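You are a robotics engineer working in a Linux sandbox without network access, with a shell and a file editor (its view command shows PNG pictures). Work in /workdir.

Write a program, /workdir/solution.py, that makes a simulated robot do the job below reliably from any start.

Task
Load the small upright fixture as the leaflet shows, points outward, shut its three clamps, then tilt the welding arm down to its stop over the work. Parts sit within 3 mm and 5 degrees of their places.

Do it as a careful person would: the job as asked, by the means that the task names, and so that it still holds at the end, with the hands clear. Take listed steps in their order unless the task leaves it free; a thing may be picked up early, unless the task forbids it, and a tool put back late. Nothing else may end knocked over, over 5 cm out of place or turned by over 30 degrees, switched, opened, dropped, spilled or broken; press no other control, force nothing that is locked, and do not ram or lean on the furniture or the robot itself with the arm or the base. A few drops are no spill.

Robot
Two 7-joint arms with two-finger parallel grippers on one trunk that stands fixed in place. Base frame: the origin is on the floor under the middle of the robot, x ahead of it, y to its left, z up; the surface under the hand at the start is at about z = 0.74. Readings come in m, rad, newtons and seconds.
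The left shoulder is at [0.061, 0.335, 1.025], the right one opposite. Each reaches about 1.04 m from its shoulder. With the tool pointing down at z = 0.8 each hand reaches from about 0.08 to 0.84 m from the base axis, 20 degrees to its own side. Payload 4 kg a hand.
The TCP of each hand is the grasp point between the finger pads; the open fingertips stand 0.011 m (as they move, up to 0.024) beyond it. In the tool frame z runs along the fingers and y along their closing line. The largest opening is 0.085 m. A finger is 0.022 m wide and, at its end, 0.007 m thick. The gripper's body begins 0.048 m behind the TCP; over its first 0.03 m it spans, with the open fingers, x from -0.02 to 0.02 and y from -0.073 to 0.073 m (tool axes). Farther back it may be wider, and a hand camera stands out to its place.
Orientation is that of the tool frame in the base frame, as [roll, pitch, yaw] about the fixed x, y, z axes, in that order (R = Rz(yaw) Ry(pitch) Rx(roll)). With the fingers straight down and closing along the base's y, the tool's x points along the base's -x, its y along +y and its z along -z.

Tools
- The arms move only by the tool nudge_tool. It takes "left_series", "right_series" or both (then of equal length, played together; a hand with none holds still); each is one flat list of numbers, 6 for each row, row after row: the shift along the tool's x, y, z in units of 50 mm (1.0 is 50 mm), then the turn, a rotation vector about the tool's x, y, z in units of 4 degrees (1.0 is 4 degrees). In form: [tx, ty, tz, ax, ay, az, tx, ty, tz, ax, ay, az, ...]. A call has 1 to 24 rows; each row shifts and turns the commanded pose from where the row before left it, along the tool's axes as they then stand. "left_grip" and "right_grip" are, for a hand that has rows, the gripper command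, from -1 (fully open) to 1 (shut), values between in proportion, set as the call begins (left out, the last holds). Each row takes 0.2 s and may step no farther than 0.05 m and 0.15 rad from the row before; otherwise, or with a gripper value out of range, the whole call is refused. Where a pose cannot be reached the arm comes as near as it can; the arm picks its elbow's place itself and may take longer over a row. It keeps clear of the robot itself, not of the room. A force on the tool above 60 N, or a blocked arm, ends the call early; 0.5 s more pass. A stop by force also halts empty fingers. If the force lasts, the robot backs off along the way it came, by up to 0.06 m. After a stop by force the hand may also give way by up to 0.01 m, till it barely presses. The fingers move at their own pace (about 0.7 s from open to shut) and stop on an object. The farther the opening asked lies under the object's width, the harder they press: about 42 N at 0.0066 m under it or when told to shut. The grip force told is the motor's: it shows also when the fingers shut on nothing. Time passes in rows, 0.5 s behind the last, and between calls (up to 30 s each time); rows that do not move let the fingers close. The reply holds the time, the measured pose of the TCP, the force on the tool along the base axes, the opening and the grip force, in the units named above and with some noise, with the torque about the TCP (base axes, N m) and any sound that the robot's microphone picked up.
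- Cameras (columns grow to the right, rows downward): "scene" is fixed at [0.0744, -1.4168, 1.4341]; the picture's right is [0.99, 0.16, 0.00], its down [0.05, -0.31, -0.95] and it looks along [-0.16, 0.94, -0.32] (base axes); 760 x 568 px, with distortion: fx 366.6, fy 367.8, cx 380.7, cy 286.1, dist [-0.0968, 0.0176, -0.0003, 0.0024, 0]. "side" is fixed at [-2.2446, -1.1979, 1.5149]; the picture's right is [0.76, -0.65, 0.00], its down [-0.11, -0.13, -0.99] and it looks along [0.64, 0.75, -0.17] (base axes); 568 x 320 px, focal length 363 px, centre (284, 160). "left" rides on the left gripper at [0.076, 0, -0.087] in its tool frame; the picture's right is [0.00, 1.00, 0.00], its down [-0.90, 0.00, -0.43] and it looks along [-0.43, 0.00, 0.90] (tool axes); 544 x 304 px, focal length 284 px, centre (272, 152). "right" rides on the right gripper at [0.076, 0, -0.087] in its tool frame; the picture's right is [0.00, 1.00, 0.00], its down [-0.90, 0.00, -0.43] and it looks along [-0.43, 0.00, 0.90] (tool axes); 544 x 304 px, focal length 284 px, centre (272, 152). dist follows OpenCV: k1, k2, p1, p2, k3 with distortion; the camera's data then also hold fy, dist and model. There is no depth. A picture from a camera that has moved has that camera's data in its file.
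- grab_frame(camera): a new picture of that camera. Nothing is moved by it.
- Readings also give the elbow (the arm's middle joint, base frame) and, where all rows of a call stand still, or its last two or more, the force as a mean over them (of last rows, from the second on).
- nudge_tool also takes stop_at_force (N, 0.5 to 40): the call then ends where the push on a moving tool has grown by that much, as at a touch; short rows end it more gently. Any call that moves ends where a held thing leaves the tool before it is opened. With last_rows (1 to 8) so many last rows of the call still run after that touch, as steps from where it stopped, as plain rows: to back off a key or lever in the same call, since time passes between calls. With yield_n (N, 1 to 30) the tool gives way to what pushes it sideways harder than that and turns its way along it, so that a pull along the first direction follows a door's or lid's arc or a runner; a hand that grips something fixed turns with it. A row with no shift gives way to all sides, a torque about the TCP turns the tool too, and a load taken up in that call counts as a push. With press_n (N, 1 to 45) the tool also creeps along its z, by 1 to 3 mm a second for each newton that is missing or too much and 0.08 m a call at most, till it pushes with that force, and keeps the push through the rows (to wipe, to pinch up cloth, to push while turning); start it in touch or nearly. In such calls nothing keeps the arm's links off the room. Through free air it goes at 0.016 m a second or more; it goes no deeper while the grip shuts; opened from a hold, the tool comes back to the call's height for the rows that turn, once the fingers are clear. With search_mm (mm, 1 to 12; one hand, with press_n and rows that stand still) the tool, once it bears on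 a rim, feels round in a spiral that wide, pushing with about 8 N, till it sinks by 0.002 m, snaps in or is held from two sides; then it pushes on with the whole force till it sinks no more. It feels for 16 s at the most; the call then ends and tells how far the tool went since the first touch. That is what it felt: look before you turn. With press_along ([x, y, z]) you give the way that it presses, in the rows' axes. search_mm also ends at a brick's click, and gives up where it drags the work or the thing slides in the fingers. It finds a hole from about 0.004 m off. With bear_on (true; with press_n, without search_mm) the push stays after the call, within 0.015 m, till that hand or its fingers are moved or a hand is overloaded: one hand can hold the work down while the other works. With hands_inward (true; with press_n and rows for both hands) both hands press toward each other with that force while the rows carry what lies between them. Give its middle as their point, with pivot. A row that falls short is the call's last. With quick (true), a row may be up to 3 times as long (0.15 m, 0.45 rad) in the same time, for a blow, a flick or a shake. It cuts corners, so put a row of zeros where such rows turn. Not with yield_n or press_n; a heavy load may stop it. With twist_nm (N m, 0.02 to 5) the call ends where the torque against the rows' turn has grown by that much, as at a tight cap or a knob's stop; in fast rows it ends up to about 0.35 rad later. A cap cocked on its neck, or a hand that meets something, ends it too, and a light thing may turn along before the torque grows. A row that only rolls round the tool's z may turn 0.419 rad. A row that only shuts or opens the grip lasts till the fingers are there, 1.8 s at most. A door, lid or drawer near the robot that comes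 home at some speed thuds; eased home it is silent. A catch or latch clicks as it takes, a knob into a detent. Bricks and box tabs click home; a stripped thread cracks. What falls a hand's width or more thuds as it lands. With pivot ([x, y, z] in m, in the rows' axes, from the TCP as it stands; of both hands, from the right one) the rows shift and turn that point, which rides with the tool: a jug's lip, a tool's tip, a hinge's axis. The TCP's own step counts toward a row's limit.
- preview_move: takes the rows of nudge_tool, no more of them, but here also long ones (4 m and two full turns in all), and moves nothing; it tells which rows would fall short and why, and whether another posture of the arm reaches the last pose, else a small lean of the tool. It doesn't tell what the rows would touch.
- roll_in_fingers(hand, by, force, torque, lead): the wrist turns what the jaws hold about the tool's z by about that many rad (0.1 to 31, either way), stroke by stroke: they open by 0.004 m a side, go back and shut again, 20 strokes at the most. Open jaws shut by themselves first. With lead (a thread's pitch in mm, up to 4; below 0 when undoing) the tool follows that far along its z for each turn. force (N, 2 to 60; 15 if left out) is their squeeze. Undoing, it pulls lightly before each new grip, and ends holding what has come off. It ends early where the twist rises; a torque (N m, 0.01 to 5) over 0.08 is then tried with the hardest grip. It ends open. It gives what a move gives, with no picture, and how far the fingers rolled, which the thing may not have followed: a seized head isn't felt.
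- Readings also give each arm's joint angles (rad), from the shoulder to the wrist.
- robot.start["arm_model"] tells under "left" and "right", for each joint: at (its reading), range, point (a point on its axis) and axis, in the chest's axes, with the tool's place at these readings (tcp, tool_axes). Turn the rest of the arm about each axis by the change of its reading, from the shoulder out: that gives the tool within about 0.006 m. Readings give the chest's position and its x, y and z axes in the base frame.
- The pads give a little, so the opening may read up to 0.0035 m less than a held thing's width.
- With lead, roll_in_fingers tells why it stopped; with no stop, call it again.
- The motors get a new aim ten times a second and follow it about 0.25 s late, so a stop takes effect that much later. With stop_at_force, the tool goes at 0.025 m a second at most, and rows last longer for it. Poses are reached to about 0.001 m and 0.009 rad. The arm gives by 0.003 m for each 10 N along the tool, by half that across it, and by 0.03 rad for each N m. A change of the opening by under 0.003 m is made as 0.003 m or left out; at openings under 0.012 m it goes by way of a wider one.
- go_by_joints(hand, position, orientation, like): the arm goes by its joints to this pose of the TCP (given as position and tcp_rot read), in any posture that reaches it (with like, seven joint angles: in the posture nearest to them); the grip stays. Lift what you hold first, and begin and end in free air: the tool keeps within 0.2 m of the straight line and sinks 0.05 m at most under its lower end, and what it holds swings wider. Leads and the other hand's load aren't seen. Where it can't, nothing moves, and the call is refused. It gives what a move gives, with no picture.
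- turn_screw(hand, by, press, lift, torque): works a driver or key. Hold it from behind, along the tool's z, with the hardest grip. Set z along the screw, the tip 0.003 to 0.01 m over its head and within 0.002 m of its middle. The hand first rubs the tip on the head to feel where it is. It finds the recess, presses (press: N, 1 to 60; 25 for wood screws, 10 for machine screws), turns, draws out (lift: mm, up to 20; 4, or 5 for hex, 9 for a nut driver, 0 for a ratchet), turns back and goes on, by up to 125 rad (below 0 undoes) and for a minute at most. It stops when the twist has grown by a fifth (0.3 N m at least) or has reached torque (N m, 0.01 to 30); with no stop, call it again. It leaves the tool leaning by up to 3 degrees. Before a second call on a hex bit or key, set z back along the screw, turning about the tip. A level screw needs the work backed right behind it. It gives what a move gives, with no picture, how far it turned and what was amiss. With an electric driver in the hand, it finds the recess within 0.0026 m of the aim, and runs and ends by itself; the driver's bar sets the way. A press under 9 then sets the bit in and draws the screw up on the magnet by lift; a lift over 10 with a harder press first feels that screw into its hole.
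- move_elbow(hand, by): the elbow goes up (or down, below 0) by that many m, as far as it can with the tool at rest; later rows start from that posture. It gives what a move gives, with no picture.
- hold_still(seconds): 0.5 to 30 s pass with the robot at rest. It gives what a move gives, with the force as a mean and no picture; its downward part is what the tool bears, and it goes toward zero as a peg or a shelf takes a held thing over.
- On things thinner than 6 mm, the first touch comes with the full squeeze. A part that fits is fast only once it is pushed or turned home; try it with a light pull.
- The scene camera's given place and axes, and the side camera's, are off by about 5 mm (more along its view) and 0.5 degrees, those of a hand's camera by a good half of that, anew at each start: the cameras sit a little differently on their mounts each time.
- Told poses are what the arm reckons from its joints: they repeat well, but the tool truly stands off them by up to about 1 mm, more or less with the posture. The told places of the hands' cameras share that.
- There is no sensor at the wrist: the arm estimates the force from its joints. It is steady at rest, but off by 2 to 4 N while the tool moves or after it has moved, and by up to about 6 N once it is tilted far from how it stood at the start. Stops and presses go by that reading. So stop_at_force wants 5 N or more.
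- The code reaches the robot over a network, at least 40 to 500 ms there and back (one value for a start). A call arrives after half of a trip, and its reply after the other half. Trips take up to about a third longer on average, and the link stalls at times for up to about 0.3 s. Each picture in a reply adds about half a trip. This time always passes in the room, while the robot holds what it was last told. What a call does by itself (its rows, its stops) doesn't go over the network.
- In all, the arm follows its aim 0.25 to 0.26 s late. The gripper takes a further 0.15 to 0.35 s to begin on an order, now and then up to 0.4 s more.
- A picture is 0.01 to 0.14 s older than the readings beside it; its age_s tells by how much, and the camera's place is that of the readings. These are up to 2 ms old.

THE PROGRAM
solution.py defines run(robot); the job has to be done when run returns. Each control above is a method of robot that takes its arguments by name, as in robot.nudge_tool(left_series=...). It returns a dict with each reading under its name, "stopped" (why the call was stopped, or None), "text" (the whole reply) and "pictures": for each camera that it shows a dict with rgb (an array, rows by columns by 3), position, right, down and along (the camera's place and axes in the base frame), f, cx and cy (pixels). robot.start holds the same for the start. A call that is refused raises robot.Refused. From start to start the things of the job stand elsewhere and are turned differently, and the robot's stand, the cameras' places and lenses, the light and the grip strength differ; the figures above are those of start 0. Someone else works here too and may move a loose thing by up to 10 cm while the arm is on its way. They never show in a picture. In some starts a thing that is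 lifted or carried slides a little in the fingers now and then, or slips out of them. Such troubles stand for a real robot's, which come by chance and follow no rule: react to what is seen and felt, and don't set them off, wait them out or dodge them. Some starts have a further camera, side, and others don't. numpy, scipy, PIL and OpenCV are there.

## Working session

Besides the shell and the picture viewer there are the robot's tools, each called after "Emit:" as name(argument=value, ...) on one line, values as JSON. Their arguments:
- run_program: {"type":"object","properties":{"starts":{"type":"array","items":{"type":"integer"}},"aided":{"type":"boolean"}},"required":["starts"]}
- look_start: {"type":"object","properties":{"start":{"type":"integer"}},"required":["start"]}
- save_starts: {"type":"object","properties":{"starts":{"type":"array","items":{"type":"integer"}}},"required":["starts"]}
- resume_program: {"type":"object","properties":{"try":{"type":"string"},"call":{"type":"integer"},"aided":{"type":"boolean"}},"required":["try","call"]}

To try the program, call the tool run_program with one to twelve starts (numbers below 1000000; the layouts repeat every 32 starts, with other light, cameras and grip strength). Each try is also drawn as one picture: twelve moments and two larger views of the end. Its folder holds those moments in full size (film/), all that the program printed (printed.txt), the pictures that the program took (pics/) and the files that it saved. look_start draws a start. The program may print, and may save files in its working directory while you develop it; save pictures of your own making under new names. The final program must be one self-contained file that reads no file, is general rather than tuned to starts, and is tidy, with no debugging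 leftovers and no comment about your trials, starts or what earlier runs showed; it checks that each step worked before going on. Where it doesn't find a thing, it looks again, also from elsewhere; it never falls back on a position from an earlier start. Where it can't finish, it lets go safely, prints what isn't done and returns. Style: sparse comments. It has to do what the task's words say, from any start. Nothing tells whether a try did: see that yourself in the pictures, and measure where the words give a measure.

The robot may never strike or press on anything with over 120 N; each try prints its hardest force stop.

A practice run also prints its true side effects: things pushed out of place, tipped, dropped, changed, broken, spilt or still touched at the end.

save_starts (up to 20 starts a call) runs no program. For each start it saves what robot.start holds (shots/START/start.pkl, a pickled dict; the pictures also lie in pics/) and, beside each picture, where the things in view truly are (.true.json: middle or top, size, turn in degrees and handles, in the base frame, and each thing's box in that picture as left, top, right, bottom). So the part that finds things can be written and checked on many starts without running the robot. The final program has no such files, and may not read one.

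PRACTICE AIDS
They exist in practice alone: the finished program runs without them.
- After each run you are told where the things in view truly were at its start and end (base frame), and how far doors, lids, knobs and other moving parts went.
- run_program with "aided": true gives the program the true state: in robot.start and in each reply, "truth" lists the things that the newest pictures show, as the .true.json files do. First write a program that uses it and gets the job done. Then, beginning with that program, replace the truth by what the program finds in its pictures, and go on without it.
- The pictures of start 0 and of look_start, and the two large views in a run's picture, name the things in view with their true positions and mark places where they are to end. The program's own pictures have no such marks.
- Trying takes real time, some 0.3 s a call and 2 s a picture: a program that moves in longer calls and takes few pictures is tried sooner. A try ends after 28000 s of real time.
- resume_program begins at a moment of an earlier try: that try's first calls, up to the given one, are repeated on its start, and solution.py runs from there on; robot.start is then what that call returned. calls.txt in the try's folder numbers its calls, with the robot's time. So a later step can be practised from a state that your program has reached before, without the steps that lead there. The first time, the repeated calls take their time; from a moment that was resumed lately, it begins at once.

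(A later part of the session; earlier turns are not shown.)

```bash
cd /workdir; cat dev/src/70_handle.py dev/src/80_job.py
```

```text
# ---------------------------------------------------------------- moving parts

class Place:
    """Where a part is to stand. It comes in by one of the ways, each a list of offsets, and is let go at one of
    the releases; both come with a cost. Once home it bears on something within slack of the release's height."""

    def __init__(self, name, kind, pose, ways, releases=None, slack=3., spread=14):
        self.name, self.kind, self.pose, self.ways = name, kind, pose, ways
        self.releases, self.slack, self.spread = releases or [(0, pose)], slack, spread
        self.part = None


def fixture_slots():
    feet, uprights = [], []
    for name, side in (('right', -1), ('left', 1)):
        nest = shift(0, side * NEST_Y, NEST_Z)
        ways = [(0, [shift(-60, side * 3, 22), shift(z=9)]),
                (0.4, [shift(-75, side * 3, 20) @ about(nest[:3, 3], turn(y=20)), shift(-25, 0, 9), shift(z=8)]),
                (1, [shift(-85, side * 3, 12) @ about(nest[:3, 3], turn(y=12)), shift(-55, 0, 6), shift(z=6)])]
        feet.append(Place(name + ' foot', FOOT, nest, ways, slack=1.9, spread=8))
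        pose = shift(z=5) @ nest @ turn(z=90 - 90 * side)
        ways = [(0, [shift(-85, side * 1.5, 32), shift(-1.5, side * 1.5, 32)])]
        uprights.append(Place(name + ' upright', UPRIGHT, pose, ways, [(0, shift(-0.3, side * 1.3) @ pose)], slack=6))
    # The hand only fits between the uprights leaning toward the robot, so the tube is set down on its near edge.
    releases = [(lean / 40 + abs(x + 7) / 10, shift(x, 0, 79) @ about((-8, 0, -8), turn(y=-lean)))
                for lean in (0, 6, 10, 14, 18, 22) for x in (-3, -5, -7, -9)]
    ways = [(0, [shift(z=155), shift(z=132)])]
    return feet + uprights + [Place('cross tube', CROSS, shift(-1.6, 0, 79), ways, releases, spread=6)]


Fit = namedtuple('Fit', 'cost grasp place release way')
Option = namedtuple('Option', 'cost pick place release way path')
Plan = namedtuple('Plan', Option._fields + ('arm',))
CLEAR = 22


def backed(tool, distance):
    return tool @ shift(z=-distance)


def squared(hold, kind):
    """A part's pose in the hand once the pads have centred it and turned its nearest face to them."""
    axis = hold[:3, np.abs(hold[1, :3]).argmax()]
    spin = np.degrees(np.cross(axis * np.sign(axis[1]), (0, 1, 0)))
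    hold = about((0, 0, 10), turn(*spin)) @ hold
    return shift(y=-hold[1, 3]) @ hold


class Handler(Watch):
    """Plans and carries out the picking and placing."""

    def room(self, part, steps, width):
        """The hand's least clearance over some steps, each of which holds one pose for every candidate."""
        hand, obstacles, gap = hand_boxes(round(width)), self.obstacles([part])[:-1], np.full(len(steps[0]), 12.)
        for poses in steps:
            live = np.flatnonzero(gap > 0.5)
            if len(live):
                boxes = poses[live, None] @ hand
                fingers_low = gaps(boxes[:, :10], BENCH[None], 3) < 1
                gap[live] = np.minimum.reduce([gap[live], gaps(boxes, obstacles, 12), 12. * ~fingers_low,
                                               gaps(boxes[:, 10:], BENCH[None], 20) - 8])
        return gap

    def picks(self, part, pose, grasps):
        """Those of the grasps, each (cost, pose in the part's frame, ...), that can be made with the part at a pose."""
        grasps = [g for g in grasps if (pose @ g[1])[2, 2] < -0.6]
        tools = np.reshape([pose @ g[1] for g in grasps], (-1, 4, 4))
        gap = self.room(part, [backed(tools, d) for d in (0, CLEAR / 2, CLEAR)], part.kind.width + 14)
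        return [(g[0] + 3 / least, *g[1:]) for g, least in zip(grasps, gap) if least > 1.2]

    def fits(self, part, grasps, place):
        """The ways to put a part that is held by one of the grasps in a place, and to draw the hand back."""
        tries = [(cost + more, grasp, release) for cost, grasp in grasps for more, release in place.releases
                 if (release @ grasp)[2, 2] < 0.1]
        tools, found = np.reshape([release @ grasp for _, grasp, release in tries], (-1, 4, 4)), []
        for more, way in place.ways:
            steps = dense([offset @ place.pose for offset in way] + [place.pose], 15, 5)[::-1] @ inv(place.pose)
            gap = self.room(part, steps[:, None] @ tools, part.kind.width + place.spread)
            found += [Fit(cost + more + 3 / least, grasp, place, release, way)
                      for (cost, grasp, release), least in zip(tries, gap) if least > 0.5]
        return found

    @staticmethod
    def options(pose, fits):
        return [Option(cost + apart(pose @ grasp, release @ grasp)[1] / 200, pose @ grasp, place, release, way,
                       [offset @ release @ grasp for offset in (*way, np.eye(4))]) for cost, grasp, place, release, way in fits]

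    def best(self, options, arms, held=False, further=None, effort=25):
        """The cheapest option that an arm can carry out; further(option) is the cost of what must follow it."""
        plan, known, patience = None, {}, 60 + 12 * effort

        def strain(arm, path):
            key = arm.name, np.round(path, 2).tobytes()
            if key not in known:
                known[key] = self.least_strain(arm, path)
            return known[key]

        for option in sorted(options, key=lambda o: o.cost):
            if len(known) > patience or effort <= 0 or plan and plan.cost < option.cost + 0.8:
                break
            for arm in arms:
                first = [backed(option.pick, CLEAR), option.pick][held:]
                apiece = 0 if held else strain(arm, first)
                if apiece == np.inf or not self.in_reach(arm, np.array(option.path)):
                    continue
                apiece += strain(arm, option.path)
                bound = (plan.cost if plan else np.inf) - option.cost - 0.4 * arm.parked
                if apiece / 2 >= bound:
                    continue
                whole = first + [shift(z=60) @ option.pick] + option.path
                in_one = (self.strain(arm, arm.joints[None], dense(whole, 45, 10), True)[0] if held
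                          else self.least_strain(arm, whole))
                total = min(in_one, 2 + apiece)
                if total < bound and further:
                    total += further(option)
                if total < bound:
                    plan = Plan(total + option.cost + 0.4 * arm.parked, *option[1:], arm)
                effort -= plan is not None
        return plan

    def least_strain(self, arm, path):
        postures = self.postures(arm, path, planning=True)
        return postures[0][0] if postures else np.inf

    def spots(self, part, pose, slot, rest):
        """Free places on the bench at which a part can be set down, resting so, to be gripped anew."""
        free = self.free.astype(np.uint8)
        for b in np.concatenate([self.things([part]), self.clutter]):
            corners = np.stack(BENCH_GRID.index(carry(b, CORNERS))[::-1], 1).astype(np.int32)
            cv2.fillConvexPoly(free, cv2.convexHull(corners), 0)
        room, points = cv2.distanceTransform(free, cv2.DIST_L2, 3) * BENCH_GRID.cell, BENCH_GRID.points[::8, ::8]
        detour = norm(points - pose[:2, 3], axis=2) + norm(points - slot.pose[:2, 3], axis=2)
        brink = np.minimum(points[..., 0] - BENCH_TOP[0], points[..., 1] - BENCH_TOP[2])
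        stretch = np.min([np.abs(norm(points - carry(arm.base, arm.chain.shoulder)[:2], axis=2) - 480) for arm in self.arms_in_use], 0)
        cost = (detour / 500 + np.maximum(0, 85 - room[::8, ::8]) / 40 + np.maximum(0, 150 - brink) / 120
                + np.maximum(0, stretch - 110) / 100)
        cost[(room[::8, ::8] < 36) | (points[..., 0] > 190)] = np.inf
        places = []
        while len(places) < 8 and np.isfinite(cost.min()):
            point = points[np.unravel_index(cost.argmin(), cost.shape)]
            releases = [(cost.min(), release) for release in (shift(*point) @ turn(z=yaw) @ rest for yaw in range(0, 360, 30))
                        if room[BENCH_GRID.index(carry(release, part.kind.points))].min() > 12]
            places.append(Place(None, part.kind, shift(*point), [(0, [shift(z=30)])], releases, 6 if part.kind is UPRIGHT else 3))
            cost[norm(points - point, axis=2) < 70] = np.inf
        return places

    def plan(self, part, slot):
        """The next transfer on a part's way to its slot: straight there, or to a spot where it is gripped anew."""
        kind, holders = part.kind, [arm for arm in self.arms if arm.load is part]
        grasps = [(cost, s @ grasp) for s in kind.symmetries for cost, grasp in kind.grasps]
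        endings = [fit._replace(grasp=s @ fit.grasp, release=fit.release @ inv(s))
                   for fit in self.fits(part, grasps, slot) for s in kind.symmetries]

        def search(pose, regrips, effort, held=False):
            arms = holders if held else self.arms_in_use
            if held:
                picks = [(0, inv(arms[0].hold))]
                fits = [fit._replace(grasp=picks[0][1], release=fit.release @ s) for s in kind.symmetries
                        for fit in self.fits(part, [(0, s @ picks[0][1])], slot)]
            else:
                fits = self.picks(part, pose, endings)
            direct = self.best(self.options(pose, fits), arms, held, effort=effort)
            if not regrips or direct and (direct.cost < 6 or held):
                return direct
            if not held:
                picks = sorted(self.picks(part, pose, grasps), key=lambda pick: pick[0])
                picks = [p for p in picks if any(self.in_reach(arm, (pose @ p[1])[None]) for arm in arms)][:16]
            level = [rest @ s for rest in kind.rests for s in kind.symmetries]
            rest = np.eye(4) if kind is UPRIGHT and regrips == 1 else max(level, key=lambda r: r[2, :3] @ pose[2, :3])
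            fits = [fit for place in self.spots(part, pose, slot, rest) for fit in self.fits(part, picks, place)]
            onward = {}

            def further(option):
                key = option.release.tobytes()
                if key not in onward and len(onward) < 60 // regrips ** 2:
                    plan = search(option.release, regrips - 1, 3)
                    onward[key] = plan.cost if plan else np.inf
                return onward.get(key, np.inf)

            plans = direct, self.best(self.options(pose, fits), arms, held, further, effort // regrips ** 3 + 1)
            return min((plan for plan in plans if plan), key=lambda plan: plan.cost, default=None)

        plan = search(part.pose, 1, 25, bool(holders)) or search(part.pose, 2, 25, bool(holders))
        if plan is None:
            raise Setback(f'no way to bring the {slot.name} in')
        return plan

    def pick(self, plan, part):
        arm, kind = plan.arm, part.kind
        planned, grasp = part.pose, inv(part.pose) @ plan.pick
        then = [shift(z=60) @ plan.pick, *plan.path]
        self.inspect(arm, part, plan.pick, [backed(plan.pick, CLEAR), plan.pick, *then])
        if np.max(np.divide(apart(planned, part.pose), (6, 5))) > 1:
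            return
        arm.grip(kind.width + 14)
        self.travel(arm, [backed(part.pose @ grasp, CLEAR), part.pose @ grasp], then)
        self.confirm(arm, part)
        tool = part.pose @ grasp
        arm.go([backed(tool, 12)], step=5, touch=10)
        arm.go([backed(tool, 4)], step=3, touch=8, trim=True)
        arm.move([tool], step=2, touch=8, trim=True)
        if apart(arm.tool, tool)[0] > 3:
            raise Setback('the fingers met something')
        arm.grip(0)
        if abs(arm.width - kind.width + 1) > 3:
            raise Setback(f'the grip on the {kind.name} missed')
        arm.load, arm.hold = part, squared(inv(arm.tool) @ part.pose, kind)
        if part.slot:
            part.slot.part = part.slot = None
        arm.go([shift(z=15) @ arm.tool], step=5, touch=20)
        self.check_hold(arm)
        if apart(arm.hold, inv(grasp))[0] > 5:
            self.lower(arm, planned, 3)
            arm.load = None
            arm.grip(kind.width + 14)
            arm.go([backed(arm.tool, CLEAR)], step=5, touch=12)

    def lower(self, arm, release, slack):
        """Lowers the load until it bears on something; tells whether that is at the height it should be."""
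        tool, height = release @ inv(arm.hold), arm.load.middle[2] - carry(release, arm.load.kind.middle)[2]
        stops = [z for z in (height - 4, height - 9, 12, 6) if 5 < z < height - 3]
        for z in sorted(stops, reverse=True) + [-3, -8]:
            for _ in range(3):
                before = arm.tool[2, 3]
                trouble = arm.move([shift(z=z) @ tool], step=2 if before - tool[2, 3] < 45 else 4, touch=7, trim=True)
                arm.mind_load()
                height = arm.tool[2, 3] - tool[2, 3]
                if not trouble or height < slack or before - arm.tool[2, 3] < 0.7:
                    break
            if trouble:
                log('lowered to', round(height, 2))  # DEV
                return height < slack
        raise Setback('nothing bears the part')

    def put(self, plan):
        arm, place, release, part = plan.arm, plan.place, plan.release, plan.arm.load
        self.travel(arm, plan.path)
        planned = arm.hold
        for offset in plan.way:
            if offset is not plan.way[0]:
                arm.go([offset @ release @ inv(arm.hold)], step=5, touch=10)
            self.check_hold(arm)
            if np.max(np.divide(apart(inv(planned), inv(arm.hold)), (3, 3))) > 1:
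                if not self.fits(part, [(0, inv(arm.hold))], Place(None, part.kind, place.pose, [(0, plan.way)], [(0, release)], spread=place.spread)):
                    return
                planned = arm.hold
        tries = [(0, 0)] + [(0, 0), (0, 1.3), (0, -1.3), (1.3, 0), (-1.3, 0)] * bool(place.name)
        for k, (x, y) in enumerate(tries):
            if k:
                arm.go([shift(z=12) @ arm.tool], step=4)
                self.check_hold(arm)
            goal = shift(x, y) @ release
            arm.go([shift(z=arm.load.middle[2] - carry(goal, part.kind.middle)[2]) @ goal @ inv(arm.hold)], step=3, touch=10)
            if self.lower(arm, goal, place.slack):
                break
        else:
            arm.go([plan.way[-1] @ release @ inv(arm.hold)], step=5)
            raise Setback(f'the {part.kind.name} does not go home')
        arm.load = None
        arm.grip(part.kind.width + place.spread)
        arm.go([offset @ arm.tool for offset in plan.way[::-1]], step=5, touch=12)
        self.settle(arm, part, place)
# ---------------------------------------------------------------- the job

class Job(Handler):
    def __init__(self, robot):
        super().__init__(robot)
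        self.slots = fixture_slots()

    def fill(self, slot):
        """One step toward having a slot's part in it."""
        held = [arm.load for arm in self.arms if arm.load]
        if held:
            plan = self.plan(held[0], slot)
            log('PUT', slot.name, plan.arm.name, plan.place.name, round(plan.cost, 2), pp(plan.release))  # DEV
            return self.put(plan)
        loose = [part for part in self.parts if part.kind is slot.kind and not part.slot]
        if not loose:
            raise Setback(f'the {slot.name} was not found')
        part = min(loose, key=lambda p: (not p.sure, norm(p.middle - slot.pose[:3, 3])))
        plan = self.plan(part, slot)
        log('PICK', slot.name, plan.arm.name, plan.place.name, round(plan.cost, 2), pp(plan.pick @ inv(DOWN)))  # DEV
        return self.pick(plan, part)

    def choose(self, paths, width, lever):
        """The roomiest and easiest of some (cost, path) for the hand at a lever, and the arm for it."""
        obstacles, best = self.obstacles([lever]), (np.inf, None, None)
        for cost, path in paths:
            gap = gaps(dense(path, 10, 5)[:, None] @ hand_boxes(width), obstacles, 15).min()
            for arm in self.arms_in_use if gap > 3 else ():
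                total = cost + 6 / gap + 0.5 * arm.parked
                if total < best[0]:
                    best = min(best, (total + self.least_strain(arm, path), arm, path), key=lambda option: option[0])
        if best[1] is None:
            raise NoWay(f'the {lever.name} is out of reach')
        return best[1:]

    def shut(self, lever):
        """Pushes a clamp's grip round with the closed fingertips until it has snapped over and bears on its stop."""
        def tool(tips, lean, yaw):
            return shift(*tips) @ turn(y=-lean) @ turn(z=yaw) @ DOWN @ shift(z=-tip(0))

        angles, paths = np.arange(-10, 112, 10), []
        for lean in (0, 12, 24):
            if lever is self.clamps[2]:
                arc = [carry(lever.pose(a), (42, -15, 0)) for a in angles[1:]]
                paths += [(lean / 20, [tool(p, lean, yaw) for p in [arc[0] + (18, 0, 0), *arc, arc[-1] - (2, 0, 4)]])
                          for yaw in (90, -90)]
            else:
                way = -np.sign(lever.hinge[1, 3])
                paths += [(abs(lean - 12) / 40 + abs(share - 0.7) + flip / 300,
                           [tool(carry(lever.pose(a), (46, -20, 0)) - (0, 0, 10), lean, flip + way * share * (a + 10)) for a in angles])
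                          for share in (0.7, 0.45) for flip in (0, 180)]
        arm, path = self.choose([(cost, [backed(path[0], 45), *path]) for cost, path in paths], 0, lever)
        self.travel(arm, path)
        self.tag = 'before ' + lever.name  # DEV
        self.register(self.snap(arm))
        arm.grip(0)
        arm.go(path[1:2], step=5, touch=10)
        arm.move(path[2:-3], step=4, touch=25)
        arm.move(path[-3:], step=2, touch=10)
        lever.angle = lever.travel
        arm.go([path[-5], backed(path[-5], 45)], step=8)
        self.tag = 'after ' + lever.name  # DEV
        self.look(arm, lever.grip(lever.angle), 250, like=arm.tool, but=lever)

    def tilt(self, lever):
        """Leads the welding arm by its handle down to its stop."""
        def tool(angle, lean, share, yaw):
            return shift(*lever.grip(angle)) @ turn(y=-lean - share * angle) @ turn(z=yaw) @ DOWN @ shift(z=-8)

        angles = [*np.arange(lever.angle, 48, 4), 48, 58]
        paths = [(abs(share - 0.5) + abs(lean - 10) / 60 + yaw / 300, [tool(a, lean, share, yaw) for a in angles])
                 for lean in (-10, 0, 10, 22, 35) for share in (0.7, 0.5, 0.3) for yaw in (0, 180)]
        arm, path = self.choose([(cost, [backed(path[0], 55), *path]) for cost, path in paths], 50, lever)
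        self.travel(arm, path)
        arm.grip(50)
        self.tag = 'before ' + lever.name  # DEV
        self.register(self.snap(arm))
        arm.go(path[1:2], step=5, touch=10)
        arm.grip(20)
        if not 19 < arm.width < 30:
            raise Setback('the grip on the welding arm missed')
        arm.move(path[2:-1], step=5, touch=20)
        arm.move(path[-1:], step=2, touch=11)
        lever.angle = lever.travel
        arm.grip(50)
        arm.go([backed(arm.tool, 55)], step=8)
        self.tag = 'after ' + lever.name  # DEV
        self.look(arm, lever.grip(lever.angle), 300, like=arm.tool, but=lever)

    def work(self):
        self.find_fixture()
        self.survey([slot.kind for slot in self.slots])
        for slot in self.slots:
            for _ in range(14):
                try:
                    if slot.part is None:
                        self.fill(slot)
                except Lost as lost:
                    log('SETBACK', lost)  # DEV
                    self.parts.remove(lost.part)
                    self.views = []
                    for part in self.parts:
                        part.sure = True
                    self.tag = 'search'  # DEV
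                    self.survey([slot.kind for slot in self.slots], lost.part.middle)
                except Setback as setback:
                    log('SETBACK', setback)  # DEV
                    if 'not found' in str(setback):  # DEV
                        return  # DEV
        for lever in self.clamps:
            self.shut(lever)
        self.tilt(self.welder)
        for arm in self.arms:
            self.park(arm)


def run(robot):
    try:  # DEV
        pass  # DEV
        Job(robot).work()
    finally:  # DEV
        save_shots(robot)  # DEV
```

```bash
cd /workdir/runs/010_start3; ls; cut -c1-215 log.txt | grep -E "SETBACK|PICK|PUT|hold|lowered|settle|refit|part |ERR" | head -150
```

```text
calls.txt
film
film.png
log.txt
pics
printed.txt
shots.pkl
solution.py
   #5 t=20 cpu=1 hold_ {'seconds': 0.5} -> [-129.7   94.5  332.5] [  0.   -3.9 -15. ] w=85.2 F=[-1.1  0.1  0.8]   
   #10 t=36 cpu=1 hold_ {'seconds': 0.5} -> [ 25.  272.9 332. ] [  0.1  -4.  -74.9] w=85.2 F=[-1.1  0.3  0.8]   
   #16 t=60 cpu=2 hold_ {'seconds': 0.5} -> [-131.2  -87.2  332.3] [ 0.2 -4.1 15. ] w=85.2 F=[ 0.71 -1.7  -0.4 ]   
   #21 t=77 cpu=2 hold_ {'seconds': 0.5} -> [  24.6 -273.   332.2] [-0.1 -4.2 74.9] w=85.2 F=[-0.5  0.6 -0.5]   
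part upright [-81.6 300.   12.5] [-88.4  89.9 -96.5] ERR [ 1.   1.   0.5 -0.  90. ]
part cross tube [-110.2   41.4   10. ] [ -0.    0.  172.3] ERR [ 0.8  0.4 -0.   0.3  0. ]
part foot [ -78.5 -206.2    0. ] [ 0.  -0.  50.5] ERR [2.5 0.8 0.  0.5 0. ]
part upright [-128.7  203.6   12.4] [-75.5  90.  -72.5] ERR [ 0.6  1.5  0.4 -0.  90. ]
part foot [ 143.7 -171.3   -0. ] [-0.   0.  47.5] ERR [ 0.7 -1.3 -0.   2.5  0. ]
PICK right foot left right foot 3.41 [ -87.2 -199.    31.5] [ -0.   45.  140.5]
   #30 t=100 cpu=7 hold_ {'seconds': 0.5} -> [-119.9 -175.2   91.5] [  0.3  38.1 140.8] w=85.2 F=[-2.2  -0.81  0.8 ]   
refit foot [-1.35  0.59 -0.09  0.01 -0.   -0.6 ] 0.75 63 [ -79.8 -206.9   -0.1] [ 0.  -0.  49.9] ERR [ 1.2  0.1 -0.1 -0.1  0. ]
   #34 t=106 cpu=7 hold_ {'seconds': 0.5} -> [-100.1 -189.2   47.1] [  0.   44.8 139.8] w=32.4 F=[-2.4  -0.51  0.91]   
refit foot [-0.63  0.3  -0.2   0.02 -0.    0.14] 0.72 54 [ -80.5 -207.2   -0.3] [ 0. -0. 50.] ERR [ 0.6 -0.2 -0.3  0.   0. ]
   #41 t=115 cpu=7 hold_ {'seconds': 0.5} -> [ -89.4 -200.1   46.4] [ -0.1  44.9 140.3] w=18.5 F=[-1.8  -0.21 -1.3 ]  LOAD [ 1.  -0.  -0.5  0.4  0. ] 
   shot 6 hold foot
hold [-0.05 -0.79 -1.25  0.2   0.01 -0.06] 24 [1.0, 0.9, 0.69, 0.26, 0.19, 0.19, 0.21]
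     ERR [ 3.8 -0.7 -3.1  0.3  0. ]
PUT right foot left right foot 1.64 [  0.  -75.2  29.8] [ 0.  0. 90.]
   #44 t=119 cpu=7 hold_ {'seconds': 0.5} -> [-72.4 -78.1  84.5] [ -0.3  45.4 179.8] w=18.5 F=[-1.7  -0.31 -1.8 ]  LOAD [ 3.5 -0.1 -3.5  0.   0. ] 
   shot 7 hold foot
hold [-0.03 -0.36 -0.93  0.21  0.   -0.04] 21 [1.0, 0.86, 0.57, 0.26, 0.39, 0.3, 0.26]
     ERR [ 2.  -0.5 -2.2 -0.1  0. ]
   #47 t=123 cpu=7 hold_ {'seconds': 0.5} -> [-13.4 -74.7  72.7] [ -0.1  45.3 179.9] w=18.5 F=[-2.1  -0.21 -2.4 ]  LOAD [ 1.9  0.2 -2.3 -0.1  0. ] 
   shot 8 hold foot
hold [-0.03  0.14  0.85 -0.32  0.01 -0.04] 26 [1.0, 0.6, 0.68, 0.41, 0.27, 0.3, 0.32]
     ERR [ 1.8  0.1 -1.5 -0.1  0. ]
lowered to -0.84
   #56 t=135 cpu=7 hold_ {'seconds': 0.5} -> [-72.2 -77.4  85.1] [  -0.    45.4 -179.8] w=26.8 F=[-0.8  0.6 -0.3]   
   shot 9 settle foot
refit foot [ 0.12  1.04  0.42 -0.03 -0.21 -0.09] 0.93 76 [  0.1 -75.   29.4] [-0.3 -0.2 90. ] ERR [ 0.1 -0.1 -0.6  0.   0. ]
PICK left foot right left foot 4.6 [ 136.7 -178.9   32.2] [   0.    40.  -132.5]
   #67 t=161 cpu=9 hold_ {'seconds': 0.5} -> [ 128.6 -182.5  112.6] [  -0.1   13.1 -120.1] w=85.2 F=[ 0.52 -1.09  0.4 ]   
refit foot [-3.02 -3.57 -0.    0.01  0.01 -1.84] 0.47 54 [ 144.3 -175.9   -0. ] [ 0.   0.  45.7] ERR [ 1.3 -5.9 -0.   0.7  0. ]
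   #71 t=168 cpu=10 hold_ {'seconds': 0.5} -> [ 127.2 -193.2   49. ] [  -0.1   40.  -134.6] w=32.8 F=[-0.39 -0.81  0.6 ]   
refit foot [-0.03  1.09  0.    0.   -0.03  0.27] 0.53 42 [ 143.5 -175.2   -0. ] [ 0.  -0.  45.9] ERR [ 0.5 -5.2 -0.   0.9  0. ]
   #78 t=176 cpu=10 hold_ {'seconds': 0.5} -> [ 136.4 -182.2   47. ] [   0.2   40.3 -133.9] w=18.5 F=[-1.61  0.68 -2.9 ]  LOAD [-1.6 -3.  -0.2  0.9  0. ] 
   shot 12 hold foot
hold [ 0.42 -0.02  0.07  0.01  0.2  -0.07] 33 [0.61, 0.55, 0.53, 0.53, -0.08, -0.09, -0.1]
     ERR [-1.3 -2.7 -0.1  0.9  0. ]
PUT left foot right left foot 2.52 [ 0.  75.2 29.8] [0. 0. 0.]
   #82 t=188 cpu=10 hold_ {'seconds': 0.5} -> [-73.4  78.1  82.2] [ -0.   20.6 180. ] w=18.5 F=[-0.88 -1.31 -1.  ]  LOAD [-4.7 -3.9  1.8  0.9 20. ] 
   shot 13 hold foot
hold [  3.76  -0.   -15.43   0.01   0.6   -0.04] 28 [0.67, 0.48, 0.6, 0.71, 0.73, 0.59, -0.1]
     ERR [ -6.3  -3.9 -14.    0.9  20. ]
PUT left foot right None 4.28 [188. 308.   0.] [0. 0. 0.]
   #86 t=198 cpu=12 hold_ {'seconds': 0.5} -> [173.5 308.8  76. ] [   0.1   41.2 -179.9] w=18.5 F=[-0.37 -2.01 -0.8 ]  LOAD [ -5.7   0.7 -14.3   0.9   1. ] 
   shot 14 hold foot
hold [ 0.09  0.   -0.39  0.   -0.05 -0.01] 29 [0.83, 0.57, 0.55, 0.66, 0.09, 0.09, 0.04]
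     ERR [ -5.6   0.7 -14.7   0.9   1. ]
SETBACK nothing bears the part
PUT left foot right None 3.07 [108. 324.   0.] [0. 0. 0.]
   #97 t=214 cpu=13 hold_ {'seconds': 0.5} -> [ 93.6 325.3  76.1] [   0.1   40.9 -179.9] w=18.5 F=[ 1.34 -2.38 -0.9 ]  LOAD [ -5.6  -0.8 -14.7   0.9   0. ] 
   shot 15 hold foot
hold [ 0.15  0.   -0.56  0.01 -0.25 -0.03] 28 [0.82, 0.55, 0.56, 0.56, 0.07, 0.07, 0.12]
     ERR [ -5.5  -0.8 -15.2   0.9   0. ]
SETBACK nothing bears the part
PUT left foot right None 3.04 [108. 324.   0.] [0. 0. 0.]
   #107 t=226 cpu=14 hold_ {'seconds': 0.5} -> [ 93.1 325.7  77.3] [  0.   41.  179.8] w=18.5 F=[ 0.53 -1.79 -3.4 ]  LOAD [ -5.   -0.3 -15.    0.7   0. ] 
   shot 16 hold foot
hold [ 0.   -0.   -0.07  0.   -0.06 -0.01] 30 [0.84, 0.55, 0.57, 0.71, 0.0, 0.11, -0.04]
     ERR [ -5.   -0.4 -15.1   0.7   0. ]
SETBACK nothing bears the part
PUT left foot right None 3.03 [108. 324.   0.] [0. 0. 0.]
   #117 t=239 cpu=15 hold_ {'seconds': 0.5} -> [ 93.6 323.7  78.8] [  -0.    40.8 -179.6] w=18.5 F=[-0.36 -2.41 -3.1 ]  LOAD [ -5.7  -1.2 -15.7   0.2   0. ] 
   shot 17 hold foot
hold [ 0.02  0.   -0.06  0.   -0.02 -0.01] 28 [0.82, 0.54, 0.56, 0.66, 0.0, 0.08, 0.13]
     ERR [ -5.7  -1.2 -15.7   0.2   0. ]
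SETBACK nothing bears the part
PUT left foot right None 3.04 [108. 324.   0.] [0. 0. 0.]
   #127 t=252 cpu=16 hold_ {'seconds': 0.5} -> [ 92.7 324.3  78.9] [  -0.    40.7 -179.5] w=18.5 F=[ 0.53 -2.09 -3.1 ]  LOAD [ -5.6  -0.6 -15.6   0.3   0. ] 
   shot 18 hold foot
hold [ 0.02 -0.   -0.07  0.   -0.05 -0.01] 28 [0.84, 0.56, 0.6, 0.71, 0.04, 0.08, 0.16]
     ERR [ -5.6  -0.6 -15.7   0.3   0. ]
SETBACK nothing bears the part
PUT left foot right None 3.04 [108. 324.   0.] [0. 0. 0.]
   #137 t=265 cpu=16 hold_ {'seconds': 0.5} -> [ 93.6 323.6  79.3] [   0.1   40.6 -179.4] w=18.5 F=[-0.07 -1.9  -2.6 ]  LOAD [ -4.8  -1.3 -15.3   0.3   0. ] 
   shot 19 hold foot
hold [-0.02 -0.    0.04  0.    0.05 -0.01] 30 [0.84, 0.55, 0.63, 0.7, 0.05, 0.08, 0.02]
     ERR [ -4.8  -1.3 -15.3   0.3   0. ]
SETBACK nothing bears the part
PUT left foot right None 3.04 [108. 324.   0.] [0. 0. 0.]
   #147 t=278 cpu=17 hold_ {'seconds': 0.5} -> [ 93.  324.2  79.1] [   0.1   40.7 -179.8] w=18.5 F=[ 0.11 -0.9  -3.6 ]  LOAD [ -5.3  -0.8 -15.5   0.9   0. ] 
   shot 20 hold foot
hold [ 0.03  0.   -0.04  0.    0.01 -0.01] 28 [0.82, 0.57, 0.6, 0.69, 0.01, 0.08, 0.15]
     ERR [ -5.3  -0.8 -15.5   0.9   0. ]
SETBACK nothing bears the part
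PUT left foot right None 3.03 [108. 324.   0.] [0. 0. 0.]
   #157 t=291 cpu=18 hold_ {'seconds': 0.5} -> [ 93.2 324.4  79.4] [   0.    40.5 -179.7] w=18.5 F=[ 0.24 -2.6  -1.4 ]  LOAD [ -5.2  -0.5 -16.3   1.1   0. ] 
   shot 21 hold foot
hold [-0.04 -0.    0.12  0.   -0.04 -0.01] 28 [0.82, 0.54, 0.59, 0.66, 0.04, 0.08, -0.03]
     ERR [ -5.2  -0.5 -16.2   1.1   0. ]
SETBACK nothing bears the part
PUT left foot right None 3.04 [108. 324.   0.] [0. 0. 0.]
   #167 t=304 cpu=19 hold_ {'seconds': 0.5} -> [ 92.3 324.2  79.1] [   0.    40.7 -179.7] w=18.5 F=[ 0.11 -0.8  -3.2 ]  LOAD [ -5.   -0.8 -15.4   1.1   0. ] 
   shot 22 hold foot
hold [ 0.04 -0.   -0.1   0.   -0.01 -0.01] 28 [0.83, 0.55, 0.59, 0.66, 0.04, 0.08, 0.14]
     ERR [ -5.   -0.8 -15.5   1.1   0. ]
SETBACK nothing bears the part
PUT left foot right None 3.03 [108. 324.   0.] [0. 0. 0.]
   #177 t=317 cpu=20 hold_ {'seconds': 0.5} -> [ 93.  324.4  79.9] [   0.1   40.5 -179.8] w=18.5 F=[-0.28 -1.6  -1.6 ]  LOAD [ -5.4  -0.6 -15.8   0.9   0. ] 
   shot 23 hold foot
hold [ 0.    0.   -0.06  0.    0.   -0.01] 28 [0.82, 0.57, 0.62, 0.69, 0.01, 0.08, 0.14]
     ERR [ -5.4  -0.6 -15.8   0.9   0. ]
SETBACK nothing bears the part
PUT left foot right None 3.03 [108. 324.   0.] [0. 0. 0.]
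   #187 t=331 cpu=21 hold_ {'seconds': 0.5} -> [ 92.2 324.8  79.8] [  -0.    40.7 -179.9] w=18.5 F=[ 0.72 -1.69 -3.2 ]  LOAD [ -5.1  -0.2 -15.9   0.9   0. ] 
   shot 24 hold foot
hold [ 0.   -0.    0.04  0.   -0.03 -0.01] 28 [0.82, 0.55, 0.63, 0.7, 0.0, 0.08, 0.15]
     ERR [ -5.1  -0.2 -15.8   0.8   0. ]
SETBACK nothing bears the part
PUT left foot right None 3.03 [108. 324.   0.] [0. 0. 0.]
   #197 t=344 cpu=22 hold_ {'seconds': 0.5} -> [ 93.2 323.9  77.4] [  -0.1   40.9 -179.9] w=18.5 F=[ 0.33 -1.8  -3.1 ]  LOAD [ -4.9  -1.  -15.2   0.9   0. ] 
   shot 25 hold foot
hold [ 0.    0.   -0.06 -0.    0.02  0.  ] 28 [0.82, 0.54, 0.63, 0.7, 0.02, 0.08, 0.12]
     ERR [ -4.9  -1.  -15.2   0.9   0. ]
SETBACK nothing bears the part
SETBACK no way to bring the right upright in
SETBACK no way to bring the right upright in
SETBACK no way to bring the right upright in
SETBACK no way to bring the right upright in
SETBACK no way to bring the right upright in
SETBACK no way to bring the right upright in
SETBACK no way to bring the right upright in
SETBACK no way to bring the right upright in
SETBACK no way to bring the right upright in
SETBACK no way to bring the right upright in
SETBACK no way to bring the right upright in
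SETBACK no way to bring the right upright in
SETBACK no way to bring the right upright in
SETBACK no way to bring the right upright in
SETBACK no way to bring the left upright in
SETBACK no way to bring the left upright in
SETBACK no way to bring the left upright in
SETBACK no way to bring the left upright in
SETBACK no way to bring the left upright in
SETBACK no way to bring the left upright in
SETBACK no way to bring the left upright in
SETBACK no way to bring the left upright in
SETBACK no way to bring the left upright in
SETBACK no way to bring the left upright in
SETBACK no way to bring the left upright in
SETBACK no way to bring the left upright in
SETBACK no way to bring the left upright in
SETBACK no way to bring the left upright in
PUT cross tube right cross tube 0.8 [-7.  0. 79.] [0. 0. 0.]
   #208 t=395 cpu=1077 hold_ {'seconds': 0.5} -> [-23.5   1.2 281.9] [  -0.1   40.6 -179.9] w=18.5 F=[ 1.5   0.02 -1.5 ]  LOAD [ -0.8  -2.7 -15.8   0.9   0. ] 
   shot 26 hold foot
hold [ 0.15 -0.01  0.34  0.01 -0.58 -0.02] 29 [0.83, 0.64, 0.54, 0.18, 0.04, 0.08, 0.02]
     ERR [  0.1  -1.5 -14.9   1.    0. ]
```

```bash
cd /workdir; cat dev/show.py; python dev/show.py runs/010_start3 2 1.4 10 11 12 13 
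```

```text
# show.py run cols scale shot...   (overlay of the model as it stood when the shot was taken)
import sys; sys.path.insert(0,'/workdir/dev')
import warnings; warnings.simplefilter('ignore')
from off import *
import off
KN={k.name:k for k in (FOOT,UPRIGHT,CROSS)}
def open_run(run):
    d=glob.glob(f'/workdir/runs/{int(run):03d}_*')[0] if str(run).isdigit() else run
    r=R(); r.start,shots=pickle.load(open(d+'/shots.pkl','rb')); return r,shots
def restore(r,sh):
    j=Job(r); arm=j.arms[sh['hand']=='left']; arm.readings.update(sh['last']); arm.readings['truth']=sh['truth']
    for a in j.arms: a.base=a.mean_base=sh['base']; a.wood=sh['wood']
    arm.lens=sh['lens']; arm.calibrated=True; j.arms_in_use=list(j.arms)
    for n,p,s in sh['parts']:
        q=Part(KN[n],p); q.slot=s or None; j.parts.append(q)
    if sh['load'] is not None: arm.load=j.parts[sh['load']]; arm.hold=sh['hold']
    for l,a in zip((*j.clamps,j.welder),sh['levers']): l.angle=a
    return j,arm,View(arm,sh['pic'])
if __name__=='__main__':
    r,shots=open_run(sys.argv[1]); ims=[]; sol._LOG[0]=open('/dev/null','w')
    for k in sys.argv[4:]:
        sh=shots[int(k.rstrip('p'))]; j,arm,v=restore(r,sh); j.register(v)
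        if arm.load: arm.load.pose=arm.tool@arm.hold
        items=[] if k.endswith('p') else [(p.kind.edges,p.pose,j.blockers(p),(0,255,0)) for p in j.parts]
        im=draw(v,items,float(sys.argv[3]),rgb=sh['pic']['rgb']); cv2.putText(im,k+' '+sh['tag'],(4,14),0,0.5,(0,255,255),1); ims.append(im)
    mont(ims,int(sys.argv[2]))
```

View /tmp/a.png

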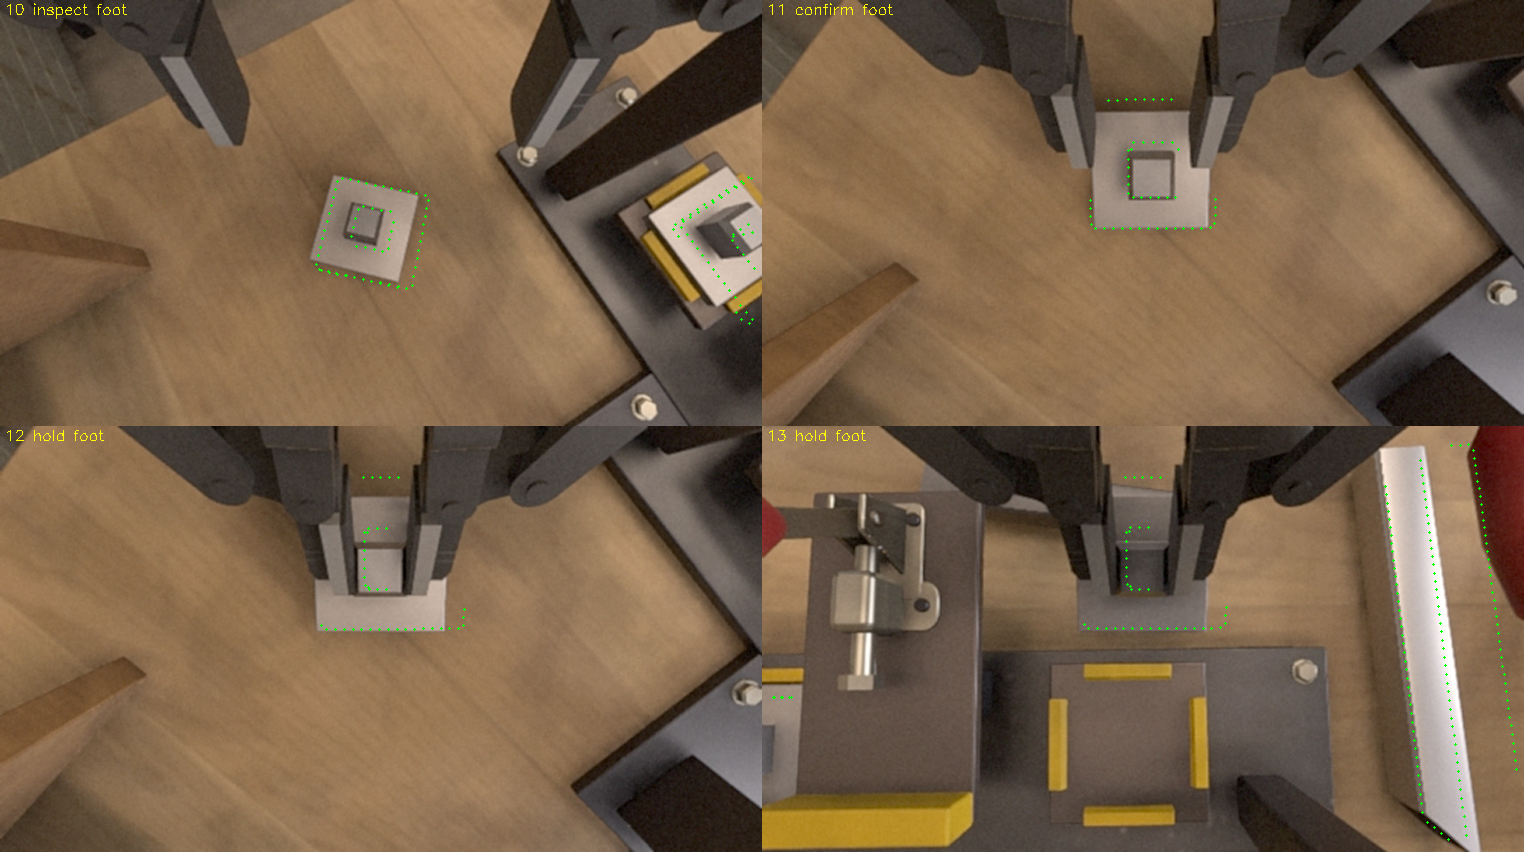

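```bash
cd /workdir/runs; for s in 010_start3 010_start5 010_start12 010_start15 009_start17; do echo $s; grep -E "calibrate" $s/log.txt | cut -c1-250; done; grep -E "register" 010_start3/log.txt | head -20 | cut -c1-150
```

```text
010_start3
calibrate left [ 2.56  1.03 -0.74 -0.02  0.04  0.19] [ 0.96 -0.28 -0.73 -0.02 -0.22 -0.14 -0.36] [(404, 0.91), (224, 0.48), (369, 0.92), (224, 0.5), (224, 0.92), (224, 0.49)]
calibrate right [-2.81 -2.28 -0.91  0.02 -0.01  0.69] [ 4.57  1.07  6.97  0.04 -0.54  0.32 -0.93] [(383, 0.33), (232, 0.32), (401, 0.6), (232, 0.32), (270, 0.65), (232, 0.31)]
010_start5
calibrate left [ 0.62  2.48 -0.55 -0.01 -0.   -0.  ] [-1.79  0.42  1.14 -0.32  0.12 -0.42 -0.33] [(418, 0.82), (232, 0.52), (371, 0.86), (232, 0.48), (238, 0.92), (232, 0.47)]
calibrate right [-1.07  0.07  0.14 -0.    0.    0.03] [-2.73 -1.29  1.1   0.17  0.07  0.07 -0.1 ] [(301, 0.8), (221, 0.51), (256, 0.81), (221, 0.44), (216, 0.91), (221, 0.49)]
010_start12
calibrate left [ 0.92  3.4  -0.46  0.01  0.03 -0.09] [ 0.01 -0.65  1.56  0.25 -0.18 -0.12 -0.08] [(318, 0.88), (217, 0.49), (307, 0.89), (217, 0.49), (240, 0.92), (217, 0.48)]
calibrate right [ 0.66 -1.32  0.01 -0.03 -0.01  0.  ] [-0.74  1.06  0.83  0.17 -0.1  -0.1  -0.09] [(427, 0.95), (231, 0.49), (342, 0.92), (231, 0.47), (201, 0.92), (231, 0.46)]
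010_start15
calibrate left [-0.09  0.51  0.66  0.    0.03 -0.23] [-1.26  1.32 -0.39  0.41  0.12 -0.47 -0.12] [(305, 0.87), (229, 0.41), (331, 0.88), (229, 0.48), (226, 0.92), (229, 0.47)]
calibrate right [ 0.89 -0.55 -0.12 -0.02 -0.03  0.4 ] [-0.88 -2.42 -2.56  0.1  -0.2   0.19 -0.  ] [(263, 0.83), (212, 0.45), (255, 0.83), (212, 0.38), (190, 0.88), (212, 0.44)]
009_start17
calibrate left [ 1.71 -2.15 -0.09 -0.   -0.03 -0.1 ] [ 0.22  1.95  6.18  0.05 -0.06 -0.09  0.3 ] [(357, 0.86), (233, 0.5), (400, 0.82), (233, 0.51), (282, 0.93), (233, 0.49)]
calibrate right [-0.64 -0.59  0.78 -0.03 -0.   -0.1 ] [ 1.46 -0.89 -0.05  0.22 -0.04 -0.14 -0.33] [(323, 0.84), (224, 0.39), (296, 0.79), (224, 0.36), (181, 0.7), (224, 0.39)]
register [-0.06  0.87  0.43 -0.08  0.1  -0.03] 387 0.69
register [ 0.74  1.21 -0.44 -0.02  0.02 -0.07] 196 0.72
register [-0.55  0.09  1.4   0.01  0.02 -0.01] 120 0.56
register [-0.17  0.76 -1.22 -0.08  0.16 -0.01] 526 0.89
register [ 0.1   0.85 -1.13 -0.04  0.11  0.03] 527 0.83
register [-0.26  1.   -1.22 -0.1   0.13  0.01] 557 0.82
register [ 0.21 -0.21  0.29  0.01  0.04  0.02] 329 0.3
register [-0.3  -0.12 -0.08  0.01 -0.03 -0.  ] 94 0.22
register [ 0.03  0.34  0.39 -0.02  0.02 -0.04] 90 0.26
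register [-0.3   0.85  0.14 -0.06 -0.01  0.07] 337 0.18
register [0. 0. 0. 0. 0. 0.] 0 0
register [0. 0. 0. 0. 0. 0.] 0 0
register [0. 0. 0. 0. 0. 0.] 0 0
register [0. 0. 0. 0. 0. 0.] 0 0
register [0. 0. 0. 0. 0. 0.] 0 0
register [0. 0. 0. 0. 0. 0.] 0 0
register [ 0.   -0.1   0.05  0.01 -0.   -0.01] 0 1.0
register [0. 0. 0. 0. 0. 0.] 0 0
register [ 0.   -0.23  0.12  0.02 -0.01 -0.01] 3 1.0
register [ 0.   -0.16  0.08  0.01 -0.01 -0.01] 0 1.0
```

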